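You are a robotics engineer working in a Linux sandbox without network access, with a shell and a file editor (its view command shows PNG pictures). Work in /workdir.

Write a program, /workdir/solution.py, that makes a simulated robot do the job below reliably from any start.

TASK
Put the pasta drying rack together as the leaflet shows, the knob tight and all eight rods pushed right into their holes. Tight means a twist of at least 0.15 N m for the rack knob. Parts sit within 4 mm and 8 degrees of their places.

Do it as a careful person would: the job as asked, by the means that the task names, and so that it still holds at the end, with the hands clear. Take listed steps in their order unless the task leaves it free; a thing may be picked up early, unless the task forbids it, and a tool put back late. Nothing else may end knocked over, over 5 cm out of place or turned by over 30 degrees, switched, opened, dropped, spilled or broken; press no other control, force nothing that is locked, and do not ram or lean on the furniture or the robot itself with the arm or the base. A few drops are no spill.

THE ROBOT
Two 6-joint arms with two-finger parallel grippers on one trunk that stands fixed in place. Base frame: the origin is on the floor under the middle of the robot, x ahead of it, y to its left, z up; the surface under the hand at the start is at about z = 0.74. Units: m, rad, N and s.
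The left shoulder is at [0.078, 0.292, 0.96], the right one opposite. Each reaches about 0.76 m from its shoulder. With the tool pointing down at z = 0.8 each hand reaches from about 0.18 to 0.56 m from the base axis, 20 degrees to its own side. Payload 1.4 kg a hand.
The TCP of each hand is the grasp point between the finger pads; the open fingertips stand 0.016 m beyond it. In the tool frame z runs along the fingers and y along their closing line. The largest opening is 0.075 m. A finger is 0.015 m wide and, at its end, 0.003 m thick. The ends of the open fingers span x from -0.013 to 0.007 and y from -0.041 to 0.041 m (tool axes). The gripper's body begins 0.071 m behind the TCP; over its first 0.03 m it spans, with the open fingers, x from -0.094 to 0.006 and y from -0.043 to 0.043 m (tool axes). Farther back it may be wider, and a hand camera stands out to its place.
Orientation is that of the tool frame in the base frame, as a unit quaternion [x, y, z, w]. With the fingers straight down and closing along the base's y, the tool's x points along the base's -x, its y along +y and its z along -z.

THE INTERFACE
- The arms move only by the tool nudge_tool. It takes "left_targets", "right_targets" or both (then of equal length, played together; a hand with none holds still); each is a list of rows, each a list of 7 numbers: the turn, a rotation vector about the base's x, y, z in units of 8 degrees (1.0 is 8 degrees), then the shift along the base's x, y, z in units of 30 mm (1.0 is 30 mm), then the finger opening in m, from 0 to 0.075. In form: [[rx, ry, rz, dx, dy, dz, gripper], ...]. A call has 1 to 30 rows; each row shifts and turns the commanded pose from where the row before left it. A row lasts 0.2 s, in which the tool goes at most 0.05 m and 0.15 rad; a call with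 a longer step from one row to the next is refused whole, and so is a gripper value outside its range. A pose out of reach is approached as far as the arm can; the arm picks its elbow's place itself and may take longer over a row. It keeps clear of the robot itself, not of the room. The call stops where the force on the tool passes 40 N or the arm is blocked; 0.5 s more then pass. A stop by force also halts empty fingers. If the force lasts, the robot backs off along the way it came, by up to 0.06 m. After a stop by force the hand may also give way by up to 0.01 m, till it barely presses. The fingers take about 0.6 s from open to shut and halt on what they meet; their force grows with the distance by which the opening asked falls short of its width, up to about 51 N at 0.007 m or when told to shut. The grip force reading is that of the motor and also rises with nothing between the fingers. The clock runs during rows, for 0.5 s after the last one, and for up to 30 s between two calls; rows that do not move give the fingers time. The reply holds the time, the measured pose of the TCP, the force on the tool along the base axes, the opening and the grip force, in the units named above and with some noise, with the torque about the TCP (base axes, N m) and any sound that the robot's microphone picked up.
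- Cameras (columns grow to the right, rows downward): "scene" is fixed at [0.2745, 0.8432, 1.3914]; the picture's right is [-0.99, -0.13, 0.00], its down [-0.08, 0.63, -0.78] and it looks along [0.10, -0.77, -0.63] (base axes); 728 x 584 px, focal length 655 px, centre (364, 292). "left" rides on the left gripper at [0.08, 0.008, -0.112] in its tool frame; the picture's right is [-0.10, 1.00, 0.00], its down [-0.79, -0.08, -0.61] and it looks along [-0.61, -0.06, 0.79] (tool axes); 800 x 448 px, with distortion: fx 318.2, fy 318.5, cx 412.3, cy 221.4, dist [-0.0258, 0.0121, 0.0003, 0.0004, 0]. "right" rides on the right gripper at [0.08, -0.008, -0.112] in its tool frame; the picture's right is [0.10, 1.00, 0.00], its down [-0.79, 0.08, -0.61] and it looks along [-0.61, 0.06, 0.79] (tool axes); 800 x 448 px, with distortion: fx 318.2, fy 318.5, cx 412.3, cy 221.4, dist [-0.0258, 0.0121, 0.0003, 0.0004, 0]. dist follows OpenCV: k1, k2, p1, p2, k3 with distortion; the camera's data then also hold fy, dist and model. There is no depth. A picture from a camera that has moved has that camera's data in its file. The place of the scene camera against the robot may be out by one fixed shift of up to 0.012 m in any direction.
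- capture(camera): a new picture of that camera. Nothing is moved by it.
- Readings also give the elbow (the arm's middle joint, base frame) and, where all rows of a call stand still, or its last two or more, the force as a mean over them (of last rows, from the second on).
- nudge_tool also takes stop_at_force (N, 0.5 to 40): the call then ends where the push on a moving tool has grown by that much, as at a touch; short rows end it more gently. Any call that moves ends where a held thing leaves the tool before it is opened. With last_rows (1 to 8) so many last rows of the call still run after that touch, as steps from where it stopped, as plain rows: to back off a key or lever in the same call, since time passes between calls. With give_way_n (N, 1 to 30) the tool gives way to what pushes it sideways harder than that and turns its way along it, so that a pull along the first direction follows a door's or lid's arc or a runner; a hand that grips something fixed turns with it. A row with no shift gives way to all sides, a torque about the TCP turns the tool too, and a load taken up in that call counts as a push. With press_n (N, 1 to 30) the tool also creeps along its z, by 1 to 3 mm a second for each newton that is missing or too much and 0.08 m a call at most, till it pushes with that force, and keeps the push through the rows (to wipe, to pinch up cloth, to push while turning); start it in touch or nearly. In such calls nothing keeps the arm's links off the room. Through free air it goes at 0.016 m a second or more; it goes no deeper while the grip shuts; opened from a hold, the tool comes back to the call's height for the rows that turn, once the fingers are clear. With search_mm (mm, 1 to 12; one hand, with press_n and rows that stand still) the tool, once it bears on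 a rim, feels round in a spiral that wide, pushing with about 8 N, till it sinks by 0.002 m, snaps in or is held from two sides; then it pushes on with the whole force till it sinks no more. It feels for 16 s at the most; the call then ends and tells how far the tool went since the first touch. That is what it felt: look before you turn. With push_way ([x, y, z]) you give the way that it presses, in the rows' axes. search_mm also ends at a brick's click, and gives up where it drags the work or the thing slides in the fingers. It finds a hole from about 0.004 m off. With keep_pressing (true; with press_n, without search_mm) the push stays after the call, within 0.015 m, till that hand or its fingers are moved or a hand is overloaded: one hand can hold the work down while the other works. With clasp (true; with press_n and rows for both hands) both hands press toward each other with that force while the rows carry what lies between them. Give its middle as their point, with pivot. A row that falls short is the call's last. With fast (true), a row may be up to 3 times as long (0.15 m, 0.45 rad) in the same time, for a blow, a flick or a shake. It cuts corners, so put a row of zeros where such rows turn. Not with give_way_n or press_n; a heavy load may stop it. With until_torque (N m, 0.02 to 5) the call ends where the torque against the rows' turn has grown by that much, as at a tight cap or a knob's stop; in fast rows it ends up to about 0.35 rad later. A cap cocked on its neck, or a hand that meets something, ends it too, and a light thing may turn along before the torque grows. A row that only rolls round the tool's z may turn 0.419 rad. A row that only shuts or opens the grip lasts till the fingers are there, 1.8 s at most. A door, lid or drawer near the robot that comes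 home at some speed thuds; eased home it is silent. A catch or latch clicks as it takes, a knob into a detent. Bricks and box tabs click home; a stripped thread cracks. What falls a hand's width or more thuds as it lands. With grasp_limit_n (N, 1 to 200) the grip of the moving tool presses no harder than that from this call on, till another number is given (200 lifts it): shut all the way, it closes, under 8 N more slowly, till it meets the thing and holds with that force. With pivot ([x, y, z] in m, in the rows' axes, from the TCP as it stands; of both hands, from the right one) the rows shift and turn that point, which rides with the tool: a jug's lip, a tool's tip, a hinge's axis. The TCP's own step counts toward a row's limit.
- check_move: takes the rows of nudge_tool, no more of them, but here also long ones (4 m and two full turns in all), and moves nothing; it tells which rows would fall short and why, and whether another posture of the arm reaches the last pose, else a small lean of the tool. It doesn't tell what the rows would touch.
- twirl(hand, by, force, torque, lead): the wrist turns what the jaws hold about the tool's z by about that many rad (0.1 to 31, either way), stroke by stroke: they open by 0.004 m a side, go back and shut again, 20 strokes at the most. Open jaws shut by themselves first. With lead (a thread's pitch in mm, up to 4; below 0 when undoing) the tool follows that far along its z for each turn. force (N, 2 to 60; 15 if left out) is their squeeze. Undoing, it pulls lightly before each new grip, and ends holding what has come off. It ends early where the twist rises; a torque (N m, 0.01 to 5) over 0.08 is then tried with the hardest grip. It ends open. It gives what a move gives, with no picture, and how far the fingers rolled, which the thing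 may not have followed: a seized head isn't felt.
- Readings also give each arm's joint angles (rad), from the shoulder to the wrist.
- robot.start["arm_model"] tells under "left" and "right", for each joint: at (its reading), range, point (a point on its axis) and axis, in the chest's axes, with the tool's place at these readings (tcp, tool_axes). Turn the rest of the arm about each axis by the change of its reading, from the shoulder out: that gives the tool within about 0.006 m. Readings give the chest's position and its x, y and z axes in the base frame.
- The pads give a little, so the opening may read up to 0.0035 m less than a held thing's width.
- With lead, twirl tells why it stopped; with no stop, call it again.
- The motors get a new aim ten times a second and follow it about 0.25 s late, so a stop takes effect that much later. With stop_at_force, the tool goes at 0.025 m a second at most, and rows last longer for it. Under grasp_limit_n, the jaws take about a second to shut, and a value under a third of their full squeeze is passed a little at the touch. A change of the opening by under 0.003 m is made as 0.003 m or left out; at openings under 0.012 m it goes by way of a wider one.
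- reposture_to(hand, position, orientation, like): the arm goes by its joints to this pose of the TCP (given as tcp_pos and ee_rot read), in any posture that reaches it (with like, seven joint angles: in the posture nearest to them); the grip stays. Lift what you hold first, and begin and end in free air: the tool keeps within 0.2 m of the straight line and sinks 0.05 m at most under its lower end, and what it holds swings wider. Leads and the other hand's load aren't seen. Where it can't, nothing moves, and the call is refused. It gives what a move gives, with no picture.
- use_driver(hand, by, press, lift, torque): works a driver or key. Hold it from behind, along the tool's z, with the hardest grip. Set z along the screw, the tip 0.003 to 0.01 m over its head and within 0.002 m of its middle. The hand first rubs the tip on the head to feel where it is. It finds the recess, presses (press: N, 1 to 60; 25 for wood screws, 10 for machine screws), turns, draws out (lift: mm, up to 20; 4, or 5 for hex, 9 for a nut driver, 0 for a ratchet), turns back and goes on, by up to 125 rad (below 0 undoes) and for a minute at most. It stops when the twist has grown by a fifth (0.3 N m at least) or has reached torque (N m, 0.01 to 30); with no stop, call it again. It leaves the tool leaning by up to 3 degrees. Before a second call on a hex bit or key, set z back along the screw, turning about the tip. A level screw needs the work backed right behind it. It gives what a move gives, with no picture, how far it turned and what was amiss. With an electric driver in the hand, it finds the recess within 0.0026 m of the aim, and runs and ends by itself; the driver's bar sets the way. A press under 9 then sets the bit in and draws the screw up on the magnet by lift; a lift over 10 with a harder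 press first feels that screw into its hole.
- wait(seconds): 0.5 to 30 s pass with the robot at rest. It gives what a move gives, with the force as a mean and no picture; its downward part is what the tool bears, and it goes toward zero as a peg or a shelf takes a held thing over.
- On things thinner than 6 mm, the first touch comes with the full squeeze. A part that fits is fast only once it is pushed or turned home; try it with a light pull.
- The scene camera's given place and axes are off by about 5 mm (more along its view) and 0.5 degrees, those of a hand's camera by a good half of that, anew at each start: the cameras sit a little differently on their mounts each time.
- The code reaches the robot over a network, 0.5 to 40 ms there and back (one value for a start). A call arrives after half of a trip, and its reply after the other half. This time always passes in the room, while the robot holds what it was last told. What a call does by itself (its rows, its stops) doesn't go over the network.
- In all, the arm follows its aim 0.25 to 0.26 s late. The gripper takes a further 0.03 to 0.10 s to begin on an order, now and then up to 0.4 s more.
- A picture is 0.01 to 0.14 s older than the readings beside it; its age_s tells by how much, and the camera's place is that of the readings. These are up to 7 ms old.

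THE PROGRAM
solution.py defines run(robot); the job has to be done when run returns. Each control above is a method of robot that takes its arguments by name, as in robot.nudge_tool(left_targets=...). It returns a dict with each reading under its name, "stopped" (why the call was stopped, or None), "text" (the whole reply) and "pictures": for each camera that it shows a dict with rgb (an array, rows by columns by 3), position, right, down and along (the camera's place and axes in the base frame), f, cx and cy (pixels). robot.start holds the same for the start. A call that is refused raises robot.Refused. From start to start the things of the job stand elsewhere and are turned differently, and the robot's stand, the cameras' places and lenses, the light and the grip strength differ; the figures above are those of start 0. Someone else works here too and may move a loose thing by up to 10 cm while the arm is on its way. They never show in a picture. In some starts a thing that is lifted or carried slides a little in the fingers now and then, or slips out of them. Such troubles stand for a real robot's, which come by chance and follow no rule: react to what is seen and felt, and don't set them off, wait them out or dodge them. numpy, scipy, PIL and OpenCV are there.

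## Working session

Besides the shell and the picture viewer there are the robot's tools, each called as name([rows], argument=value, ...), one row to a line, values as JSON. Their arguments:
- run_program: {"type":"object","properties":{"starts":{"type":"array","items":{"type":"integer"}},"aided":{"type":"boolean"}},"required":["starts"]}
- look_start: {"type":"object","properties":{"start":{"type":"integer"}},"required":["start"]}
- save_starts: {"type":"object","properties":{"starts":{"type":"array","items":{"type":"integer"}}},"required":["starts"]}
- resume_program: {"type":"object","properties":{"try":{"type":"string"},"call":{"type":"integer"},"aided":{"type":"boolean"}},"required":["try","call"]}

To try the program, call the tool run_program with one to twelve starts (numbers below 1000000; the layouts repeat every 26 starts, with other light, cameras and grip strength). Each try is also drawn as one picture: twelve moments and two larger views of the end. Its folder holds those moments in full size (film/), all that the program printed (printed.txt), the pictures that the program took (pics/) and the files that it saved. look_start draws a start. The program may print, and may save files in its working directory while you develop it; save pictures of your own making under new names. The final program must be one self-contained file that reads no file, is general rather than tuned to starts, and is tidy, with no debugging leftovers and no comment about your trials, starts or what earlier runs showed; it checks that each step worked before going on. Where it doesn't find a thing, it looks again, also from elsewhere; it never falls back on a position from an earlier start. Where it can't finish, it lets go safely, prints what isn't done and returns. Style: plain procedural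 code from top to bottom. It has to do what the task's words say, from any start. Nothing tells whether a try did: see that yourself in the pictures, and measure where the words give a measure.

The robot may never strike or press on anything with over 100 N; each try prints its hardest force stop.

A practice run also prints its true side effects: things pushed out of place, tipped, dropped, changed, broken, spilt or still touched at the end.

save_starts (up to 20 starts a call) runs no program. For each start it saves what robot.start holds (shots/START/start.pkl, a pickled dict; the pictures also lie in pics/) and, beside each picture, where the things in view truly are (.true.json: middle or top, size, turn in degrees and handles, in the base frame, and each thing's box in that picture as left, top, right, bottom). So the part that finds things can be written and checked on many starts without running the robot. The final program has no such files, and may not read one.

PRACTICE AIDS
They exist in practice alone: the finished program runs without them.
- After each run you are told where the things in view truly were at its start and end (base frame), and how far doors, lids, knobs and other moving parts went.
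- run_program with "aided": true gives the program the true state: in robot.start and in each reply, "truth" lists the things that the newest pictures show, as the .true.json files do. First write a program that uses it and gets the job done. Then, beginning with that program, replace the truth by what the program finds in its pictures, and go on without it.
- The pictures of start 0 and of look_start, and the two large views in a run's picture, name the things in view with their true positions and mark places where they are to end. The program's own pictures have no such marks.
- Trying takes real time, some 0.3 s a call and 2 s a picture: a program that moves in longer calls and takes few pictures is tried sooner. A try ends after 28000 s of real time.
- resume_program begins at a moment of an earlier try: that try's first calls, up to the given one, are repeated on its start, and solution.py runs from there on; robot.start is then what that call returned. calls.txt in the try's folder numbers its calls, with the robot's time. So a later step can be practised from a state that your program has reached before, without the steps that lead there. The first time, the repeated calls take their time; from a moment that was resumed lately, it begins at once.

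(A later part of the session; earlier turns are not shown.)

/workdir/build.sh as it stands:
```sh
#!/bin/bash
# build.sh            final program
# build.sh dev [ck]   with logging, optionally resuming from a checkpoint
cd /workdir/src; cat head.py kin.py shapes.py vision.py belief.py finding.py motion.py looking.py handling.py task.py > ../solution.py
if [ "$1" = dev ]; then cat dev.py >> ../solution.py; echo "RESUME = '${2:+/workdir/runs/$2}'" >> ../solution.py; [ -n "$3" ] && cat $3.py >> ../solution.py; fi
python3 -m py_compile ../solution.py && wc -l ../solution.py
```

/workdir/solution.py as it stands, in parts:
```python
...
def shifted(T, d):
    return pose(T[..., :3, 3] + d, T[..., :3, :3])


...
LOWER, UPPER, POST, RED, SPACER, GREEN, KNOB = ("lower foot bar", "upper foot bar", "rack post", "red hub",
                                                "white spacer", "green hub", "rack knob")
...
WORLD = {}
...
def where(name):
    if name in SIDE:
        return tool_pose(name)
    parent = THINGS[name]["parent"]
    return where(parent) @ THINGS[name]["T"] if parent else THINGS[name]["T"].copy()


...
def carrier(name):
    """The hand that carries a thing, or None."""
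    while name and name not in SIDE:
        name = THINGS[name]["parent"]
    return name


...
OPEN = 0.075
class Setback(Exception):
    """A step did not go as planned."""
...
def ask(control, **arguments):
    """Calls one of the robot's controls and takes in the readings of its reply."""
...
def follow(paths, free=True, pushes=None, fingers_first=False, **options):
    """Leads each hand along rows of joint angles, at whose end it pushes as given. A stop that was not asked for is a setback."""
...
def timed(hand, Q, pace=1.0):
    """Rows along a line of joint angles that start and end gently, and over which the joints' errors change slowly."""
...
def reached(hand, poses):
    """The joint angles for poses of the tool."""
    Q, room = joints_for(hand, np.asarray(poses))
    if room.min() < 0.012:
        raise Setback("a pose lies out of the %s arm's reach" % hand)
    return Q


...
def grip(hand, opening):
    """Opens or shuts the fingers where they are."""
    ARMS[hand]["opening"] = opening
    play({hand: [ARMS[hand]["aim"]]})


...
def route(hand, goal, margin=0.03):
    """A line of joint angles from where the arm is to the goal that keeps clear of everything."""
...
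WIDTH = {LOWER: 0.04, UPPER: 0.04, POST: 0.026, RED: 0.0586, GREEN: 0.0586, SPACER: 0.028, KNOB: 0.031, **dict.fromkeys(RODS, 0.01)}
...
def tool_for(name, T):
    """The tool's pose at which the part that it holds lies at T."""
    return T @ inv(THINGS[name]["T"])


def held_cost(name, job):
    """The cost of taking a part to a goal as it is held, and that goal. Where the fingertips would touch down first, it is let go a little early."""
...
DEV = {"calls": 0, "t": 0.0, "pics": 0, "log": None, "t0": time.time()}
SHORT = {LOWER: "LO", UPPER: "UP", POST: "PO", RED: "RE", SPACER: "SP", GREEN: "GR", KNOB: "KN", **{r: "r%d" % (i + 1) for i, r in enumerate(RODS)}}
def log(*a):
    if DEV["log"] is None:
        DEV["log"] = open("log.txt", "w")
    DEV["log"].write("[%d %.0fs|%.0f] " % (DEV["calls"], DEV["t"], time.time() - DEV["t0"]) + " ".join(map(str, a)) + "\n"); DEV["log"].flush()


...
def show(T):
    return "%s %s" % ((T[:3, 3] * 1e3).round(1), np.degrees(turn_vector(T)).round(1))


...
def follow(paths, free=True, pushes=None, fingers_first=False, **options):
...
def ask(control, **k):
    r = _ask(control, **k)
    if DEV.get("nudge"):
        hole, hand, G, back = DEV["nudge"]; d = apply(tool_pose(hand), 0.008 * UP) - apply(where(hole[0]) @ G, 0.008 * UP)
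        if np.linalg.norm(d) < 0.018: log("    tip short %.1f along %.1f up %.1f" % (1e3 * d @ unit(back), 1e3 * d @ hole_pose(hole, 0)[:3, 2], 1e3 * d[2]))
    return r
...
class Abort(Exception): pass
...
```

View /workdir/tmp/a.png

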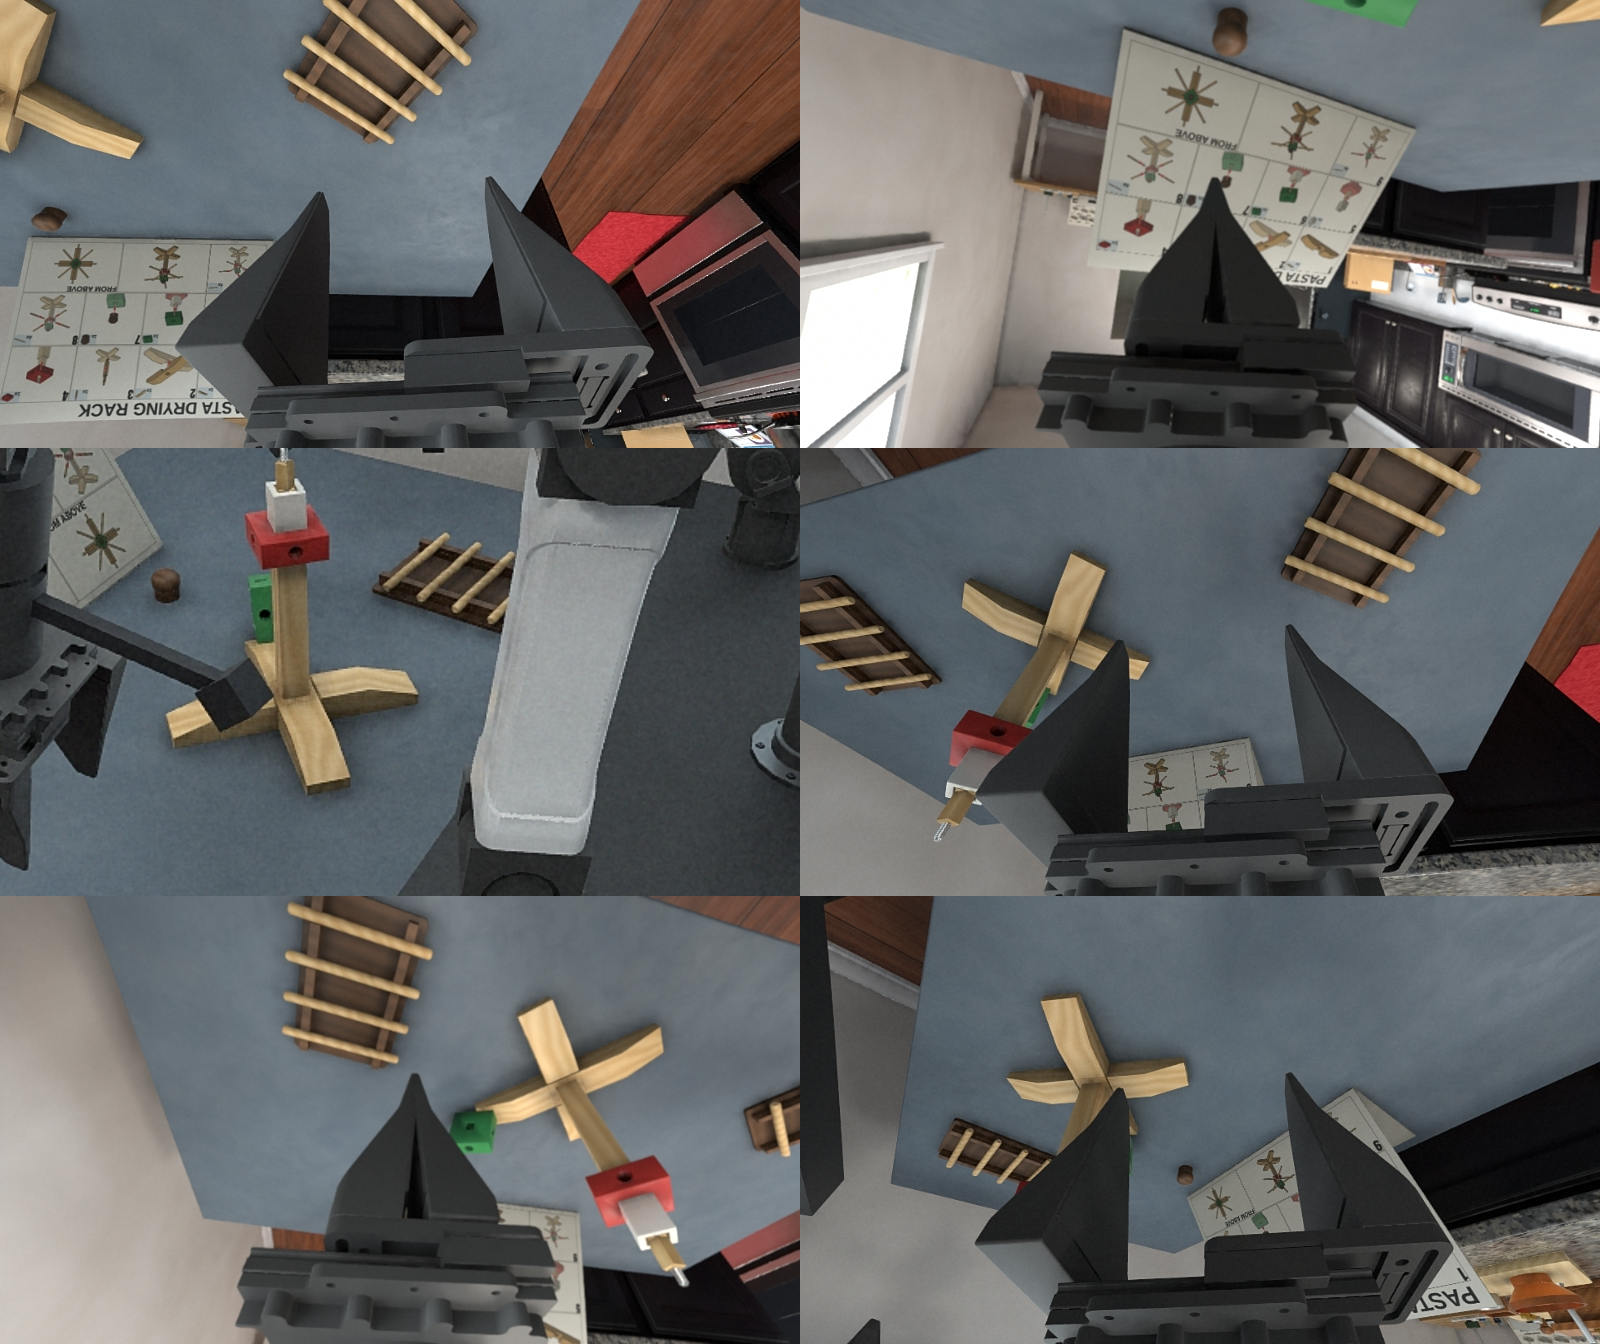

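```bash
cd /workdir; sed -n 140,454p src/belief.py
```

```text
def known():
    return [name for name in SHAPES if name in THINGS]


def missing():
    return [name for name in SHAPES if name not in THINGS]


def carrier(name):
    """The hand that carries a thing, or None."""
    while name and name not in SIDE:
        name = THINGS[name]["parent"]
    return name


def loosen(name, doubt, frame=None):
    """Adds doubt about a thing's pose: three shifts and three turns in a frame, or about its middle along the base's axes."""
    T = where(name)
    A = adjoint(inv(T) @ (pose(T[:3, 3]) if frame is None else frame))
    WORLD["P"][SLOT[name], SLOT[name]] += A @ np.diag(np.square(doubt)) @ A.T


def put(name, T, doubt, parent=None):
    """Starts afresh on a thing, at the pose T in its parent's frame."""
    THINGS[name] = {"T": T.copy(), "parent": parent}
    WORLD["P"][SLOT[name], :] = WORLD["P"][:, SLOT[name]] = 0
    loosen(name, doubt)


def hand_over(name, parent):
    """From now on the thing moves with another parent; what is known about it is kept."""
    T, J = state(name)
    base, K = state(parent) if parent else (np.eye(4), 0)
    A, P = adjoint(inv(T)) @ (J - K), WORLD["P"]
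    rows = A @ P
    P[SLOT[name], :], P[:, SLOT[name]] = rows, rows.T
    P[SLOT[name], SLOT[name]] = rows @ A.T
    THINGS[name] = {"T": inv(base) @ T, "parent": parent}


def relabel(name, T):
    """Gives a part the pose T, in which it looks the same as before."""
    S = inv(where(name)) @ T
    A, P = adjoint(inv(S)), WORLD["P"]
    THINGS[name]["T"] = THINGS[name]["T"] @ S
    P[SLOT[name], :] = A @ P[SLOT[name], :]
    P[:, SLOT[name]] = P[:, SLOT[name]] @ A.T


def forget(name):
    """A part is no longer where it was, and neither is anything that sat on it."""
    for child in [child for child in known() if THINGS[child]["parent"] == name]:
        forget(child)
    del THINGS[name]
    WORLD["rack"] = [part for part in WORLD["rack"] if part != name]
    WORLD["holes"] = {hole: rod for hole, rod in WORLD["holes"].items() if rod != name}
    WORLD["home"] = WORLD["home"] & set(WORLD["holes"])
    WORLD["tight"] = WORLD["tight"] and name != KNOB


def snapshot():
    return {hand: ARMS[hand]["errors"] for hand in SIDE}, {name: thing["T"] for name, thing in THINGS.items()}


def restore(saved, change=np.zeros(SIZE)):
    for hand, errors in saved[0].items():
        ARMS[hand]["errors"] = errors + change[SLOT[hand]]
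    for name, T in saved[1].items():
        THINGS[name]["T"] = moved(T, change[SLOT[name]])


def note_joints(hand, q):
    """Takes in new joint readings; the part of the arm's error that follows no rule fades as the joints move."""
    arm, P = ARMS[hand], WORLD["P"]
    step = q - arm["q"]
    arm["way"] = np.clip(arm["way"] + step / 0.003, -1, 1)
    arm["q"] = q
    keep = np.exp(-np.abs(step).sum() / 1.2)
    index = np.arange(SIZE)[SLOT[hand]][SLACK]
    arm["errors"] = arm["errors"].copy()
    arm["errors"][SLACK] *= keep
    P[index, :] *= keep
    P[:, index] *= keep
    P[index, index] += (1 - keep ** 2) * SLACK_SIZE ** 2


def develop(pic, camera):
    """Adds the smoothed picture and its colour maps; colours are judged against the table's, as this camera sees it."""
    pic = dict(pic, camera=camera)
    tint = tints(pic["rgb"])
    C = camera_state(pic)[0]
    grid = np.array([(x, y, TABLE) for x in np.arange(0.38, 0.64, 0.01) for y in np.arange(-0.5, 0.5, 0.01)])
    P = apply(inv(C), grid)
    uv = project(pic, P)
    seen = in_frame(pic, P, uv)
    solids, balls = screens(pic, C, [])
    seen[seen] = ~(behind_solids(P[seen], solids, 0.004) | behind_balls(P[seen], balls))
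    if seen.sum() > 150:
        values = lookup(tint, uv[seen][None])[0]
        values = values[values[:, 0] < np.percentile(values[:, 0], 30) + 0.05]
        WORLD["table tint"].setdefault(camera, []).append(np.median(values, 0))
    table_tints = WORLD["table tint"].get(camera, [np.array([-0.2, 0.0, 4.5])])
    pic["smooth"] = cv2.GaussianBlur(pic["rgb"].astype(np.float32), (0, 0), 0.6)
    pic["maps"] = colour_maps(tint - np.median(table_tints, 0))
    return pic


def screens(pic, C, names):
    """The convex bodies and balls, in the camera's frame, that can hide things: the robot and the named parts."""
    solids, balls = [TRUNK_SOLID[None] @ C], []
    for hand in SIDE:
        solids.append(gripper_solids(round(ARMS[hand]["width"], 3)) @ inv(tool_pose(hand)) @ C)
        if hand != pic["camera"]:
            centres, radii = arm_balls(hand, [true_joints(hand)], 0.0)
            radii = radii + (pic["camera"] == "scene") * np.where(radii > 0.04, 0.035, 0.012)
            balls.append(np.column_stack([apply(inv(C), centres[0]), radii])[FINGER_BALLS:])
    solids += [SHAPES[name]["solids"] @ inv(where(name)) @ C for name in names]
    return np.vstack(solids), np.vstack(balls)


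def view_of(pic, names):
    """The visible edge samples of the named things, as they are believed to lie."""
    C = camera_state(pic)[0]
    solids, balls = screens(pic, C, [])
    poses = {name: inv(C) @ where(name) for name in THINGS if name in SHAPES}
    bodies = {name: SHAPES[name]["solids"] @ inv(T) for name, T in poses.items()}
    found = {}
    for name in names:
        sight = unit(poses[name][:3, 3])
        near = [bodies[n] for n, T in poses.items() if n != name and np.linalg.norm(np.cross(T[:3, 3], sight)) < 0.28]
        S = edge_samples(pic, SHAPES[name], poses[name], np.vstack([solids] + near), balls)
        if S["weight"].sum() > 5:
            found[name] = S
    return found


def relative_state(pic, names):
    """The things' poses in the camera's frame, and their own twists for each figure of the filter."""
    C, K = camera_state(pic)
    states = [state(name) for name in names]
    return [inv(C) @ T for T, _ in states], np.vstack([adjoint(inv(T)) @ (J - K) for T, J in states])


def picture_doubt(pic, name, T):
    """What one picture cannot tell of a thing's pose T in the camera's frame, however many edges it shows."""
    sight = T[:3, 3] @ T[:3, :3] * (0.03 if carrier(name) == pic["camera"] else 0.012 if name == KNOB else 0.004)
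    return block_diag(np.eye(3) * (7e-4 * max(T[2, 3], 0.15)) ** 2 + np.outer(sight, sight), np.eye(3) * 0.002 ** 2)


def fit_picture(pic, names):
    """Bends the belief until the named things' edges lie on the picture's.

    Returns how well each thing agrees (0 to 1) and the covariance that would follow."""
    saved, P = snapshot(), WORLD["P"]
    change, shrink = np.zeros(SIZE), 1.0
    names = list(view_of(pic, names))
    if not names:
        return {}, P
    count = len(names)
    poses, A = relative_state(pic, names)
    floor = block_diag(*[picture_doubt(pic, name, T) for name, T in zip(names, poses)])
    first = A @ P @ A.T
    own = np.zeros(6 * count)
    for _ in range(9):
        views = view_of(pic, names)
        poses, A = relative_state(pic, names)
        prior = A @ P @ A.T + floor
        start = A @ change + own
        twist = own.copy()
        widest = 0.0
        for i, name in enumerate(names):
            if name in views:
                S, k = views[name], slice(6 * i, 6 * i + 6)
                J = edge_rows(pic, S, poses[i])[1]
                S["spread"] = np.clip(shrink * np.minimum(1.5 * np.sqrt(np.abs(((J @ first[k, k]) * J).sum(1))) + 1, 24), 0.8, None)
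                widest = max(widest, S["spread"].max())
                find_edges(pic, SHAPES[name]["colour"], S, int(2 * S["spread"].max() + 2))
        for _ in range(3):
            H, pull = np.zeros((6 * count, 6 * count)), np.zeros(6 * count)
            for i, name in enumerate(names):
                if name in views:
                    S, k = views[name], slice(6 * i, 6 * i + 6)
                    now, S["J"] = edge_rows(pic, S, moved(poses[i], twist[k]))
                    gap, S["trust"] = match_edges(S, now, S["spread"])
                    w = S["trust"] * S["weight"] / S["spread"] ** 2 * np.where(S["rim"], 1, np.minimum(1, 2 / S["spread"]))
                    H[k, k], pull[k] = S["J"].T @ (S["J"] * w[:, None]), S["J"].T @ (w * gap)
            gain = np.linalg.inv(np.eye(6 * count) + H @ prior)
            force = gain @ (pull + H @ (start + twist - own))
            twist = prior @ force - start + own
        change, own = P @ A.T @ force, floor @ force
        restore(saved, change)
        if widest < 0.81:
            break
        shrink *= 0.6
    AP = A @ P
    after = P - AP.T @ gain @ H @ AP
    return {name: agreement(S) for name, S in views.items()}, (after + after.T) / 2


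def agreement(S):
    """The share of a thing's edges that were found, with an eye on the direction in which the fewest were."""
    found = np.minimum(1, S["trust"] / np.where(S["rim"], 0.45, 0.3))
    weight = S["weight"] * np.where(S["rim"], 1, 0.5)
    n = S["normal"]
    spare = 1.5 * np.eye(2)
    least = eigh(n.T @ (n * (weight * found)[:, None]) + 0.7 * spare, n.T @ (n * weight[:, None]) + spare, eigvals_only=True)[0]
    return float(np.sqrt(max(least, 0) * (weight @ found) / weight.sum()))


def measure(pic, names, need=0.62):
    """Updates the belief from the things that the picture agrees with, and returns each one's agreement.

    One that does not agree at first is tried again by itself, once the others have set the camera right."""
    saved, scores = snapshot(), {}
    while names:
        now, P = fit_picture(pic, names)
        scores.update(now)
        names = [name for name in now if now[name] >= need]
        if len(names) == len(now):
            WORLD["P"] = P
            break
        restore(saved)
    for name in [name for name in scores if names and name not in names]:
        saved = snapshot()
        now, P = fit_picture(pic, [name])
        scores[name] = now.get(name, 0.0)
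        if scores[name] >= need:
            WORLD["P"] = P
        else:
            restore(saved)
    return scores


def take_in(A, miss, doubt):
    """Updates the belief from a plain measurement: A times the filter's figures lies off by miss."""
    P = WORLD["P"]
    gain = np.linalg.solve(A @ P @ A.T + np.diag(np.square(doubt)), A @ P).T
    restore(snapshot(), gain @ miss)
    P = P - gain @ A @ P
    WORLD["P"] = (P + P.T) / 2


def measure_arc(pic, name, centre, axis, inside, outside):
    """Updates the belief from the upper half of a circle, as wide as a rod, that parts two of the picture's maps on a thing."""
    (T,), A = relative_state(pic, [name])
    side, angles = unit(np.cross(axis, UP)), np.linspace(-1.75, 1.75, 21)[:, None]
    spokes = np.cos(angles) * np.cross(side, axis) + np.sin(angles) * side
    inner, outer = (project(pic, apply(T @ inv(where(name)), centre + radius * spokes)) for radius in (0.0041, 0.0059))
    shifts = np.mgrid[-7:7.1:0.25, -7:7.1:0.25].reshape(2, -1).T
    merit = (lookup(inside, inner + shifts[:, None]) * lookup(outside, outer + shifts[:, None])).mean(1)
    if merit.max() > 0.17:
        weights = np.maximum(merit - 0.75 * merit.max(), 0)
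        spread, ways = eigh(np.cov(shifts.T, aweights=weights, bias=True))
        X = np.tile(apply(inv(where(name)), centre + 0.003 * spokes[10]), (2, 1))
        J = edge_rows(pic, {"X": X, "uv": project(pic, apply(T, X)), "normal": ways.T}, T)[1]
        take_in(J @ A, np.average(shifts, 0, weights) @ ways, np.sqrt(spread + (0.15 / merit.max()) ** 2))


def aim_camera(pic, names):
    """Turns a hand camera's believed pose until the named parts lie on patches of their colours."""
    C, J = camera_state(pic)
    A = adjoint(inv(C)) @ J
    spread, centre = A @ WORLD["P"] @ A.T, np.zeros(6)
    solids, balls = screens(pic, C, [])
    points = {}
    for name in names:
        P = apply(inv(C) @ where(name), SHAPES[name]["balls"][:, :3])
        P = P[in_frame(pic, P, project(pic, P), -30) & ~behind_solids(P, solids, 0.004) & ~behind_balls(P, balls)]
        if len(P):
            points[name] = P
    if len(points) < 2:
        return
    inverse, chance = np.linalg.inv(spread), np.random.default_rng(0)
    for blur, count in ((5, 4000), (3, 1500), (2, 1000), (1.5, 1000)):
        twists = chance.multivariate_normal(centre, spread, count)
        turns = Rotation.from_rotvec(twists[:, 3:]).as_matrix()
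        soft = {colour: cv2.GaussianBlur(pic["maps"][colour], (0, 0), blur) for colour in {SHAPES[n]["colour"] for n in points}}
        merit = -0.03 * ((twists @ inverse) * twists).sum(1)
        for name, P in points.items():
            P = (P - twists[:, None, :3]) @ turns
            uv = project(pic, P)
            merit += np.where(in_frame(pic, P, uv, 0), lookup(soft[SHAPES[name]["colour"]], uv), 0.3).mean(1)
        best = twists[np.argsort(-merit)[:30]]
        centre, spread = best[:8].mean(0), np.cov(best.T) + 0.05 * spread
    take_in(A[3:], centre[3:] + np.cross(unit(np.vstack(list(points.values())).mean(0)), centre[:3]) / 0.5, [0.012, 0.012, 0.03])


# ---------------------------------------------------------------- the robot's body

TRUNK_BOXES = [(pose([0.05, 0, 0.83]), np.array([0.125, 0.44, 0.032])), (pose([-0.03, 0, 1.3]), np.array([0.04, 0.04, 0.5])),
               (pose([0.06, 0.3, 0.92]), np.array([0.05, 0.055, 0.08])), (pose([0.06, -0.3, 0.92]), np.array([0.05, 0.055, 0.08]))]
TRUNK_SOLID = solid([(x, y, z) for x in (-0.075, 0.18) for y in (-0.445, 0.445) for z in (0.79, 0.862)])
FINGER = np.array([(-0.002, 0.002, 0.013, 0.003), (0.003, 0.002, 0.012, 0.003), (0.002, 0.003, 0.003, 0.004), (-0.01, 0.003, 0.002, 0.004),
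                   (0.001, 0.005, -0.012, 0.006), (-0.018, 0.005, -0.012, 0.006), (-0.002, 0.009, -0.032, 0.01), (-0.028, 0.009, -0.032, 0.01),
                   (-0.007, 0.015, -0.057, 0.015), (-0.033, 0.015, -0.057, 0.015), (-0.058, 0.015, -0.06, 0.015), (-0.083, 0.015, -0.059, 0.012)])
FINGER_BALLS, NO_BALLS = 2 * len(FINGER), np.zeros((0, 4))
PALM = np.array([(x, y, -0.085, 0.019) for x in (-0.011, -0.044, -0.077) for y in (-0.027, 0, 0.027)]
                + [(-0.044, 0, -0.125, 0.036), (-0.044, 0, -0.166, 0.038), (0.0, 0, -0.125, 0.011), (0.02, 0, -0.122, 0.011),
                   (0.04, 0, -0.12, 0.011), (0.06, 0, -0.118, 0.011), (0.082, 0, -0.115, 0.023)])


def hand_balls(width):
    return np.vstack([FINGER * [1, s, 1, 1] + [0, s * width / 2, 0, 0] for s in (-1, 1)] + [PALM])


def arm_balls(hand, Q, width, extra=NO_BALLS):
    """Balls that cover the arm, and extra ones in the tool frame, for each row of joint angles: centres and radii."""
    local = np.vstack([hand_balls(width), extra])
    points, axes, T = chain(hand, Q)
    bulge, (shoulder, elbow, wrist, knuckle) = SIDE[hand] * axes[:, 4], points[:, 1:5].swapaxes(0, 1)
    links = [knuckle + 0.055 * bulge, (wrist + knuckle) / 2 + 0.04 * bulge, wrist]
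    links += [elbow + (wrist - elbow) * f for f in (0.8, 0.6, 0.4, 0.2, 0)] + [shoulder + (elbow - shoulder) * f for f in (0.8, 0.6, 0.4)]
    centres = np.concatenate([local[:, :3] @ T[:, :3, :3].swapaxes(1, 2) + T[:, None, :3, 3], np.stack(links, 1)], 1)
    radii = np.concatenate([local[:, 3], [0.038, 0.036, 0.042, 0.04, 0.042, 0.045, 0.055, 0.055, 0.048, 0.04, 0.038]])
    return apply(stand_pose(hand), centres), radii
```

```bash
cd /workdir; cat > src/x9.py <<'EOF'
_ns2 = next_step
def next_step():
    if KNOB in WORLD["rack"]:
        log("ENOUGH"); raise Abort()
    _ns2()
DEV["fails"] = 7
DROPS = {"rng": np.random.default_rng(int(os.getcwd().split("_")[-1].replace("start", ""))), "done": []}
_carry = carry
def carry(name, job, others=()):
    rng, hand = DROPS["rng"], carrier(name)
    if DROPS["done"].count(name) < (2 if name in (UPPER, POST) else 1) and rng.uniform() < 0.75:
        DROPS["done"].append(name)
        goal = held_cost(name, job)[1]
        Q = timed(hand, route(hand, reached(hand, tool_for(name, shifted(goal, job["way"])))))
        k = int(rng.integers(3, 9))
        follow({hand: Q[:k]})
        log("DROP", SHORT[name], k, len(Q), show(where(name)))
        grip(hand, min(OPEN, WIDTH[name] + 0.016)); ask("wait", seconds=0.5); grip(hand, 0.0)
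        raise Setback("test drop")
    return _carry(name, job, others)
_fm = find_missing
def find_missing():
    try: _fm()
    except Setback as e:
        if "not found" in str(e):
            log("LOST", e); raise Abort()
        raise
EOF
./build.sh dev "" x9; grep -n "^import\|^from" solution.py
```

```text
3108 ../solution.py
3:from functools import lru_cache
4:from itertools import product
6:import cv2
7:import numpy as np
8:from scipy.linalg import block_diag, eigh
9:from scipy.spatial import ConvexHull
10:from scipy.spatial.distance import cdist
11:from scipy.spatial.transform import Rotation
2888:import pickle, time, os, sys, json, traceback
```

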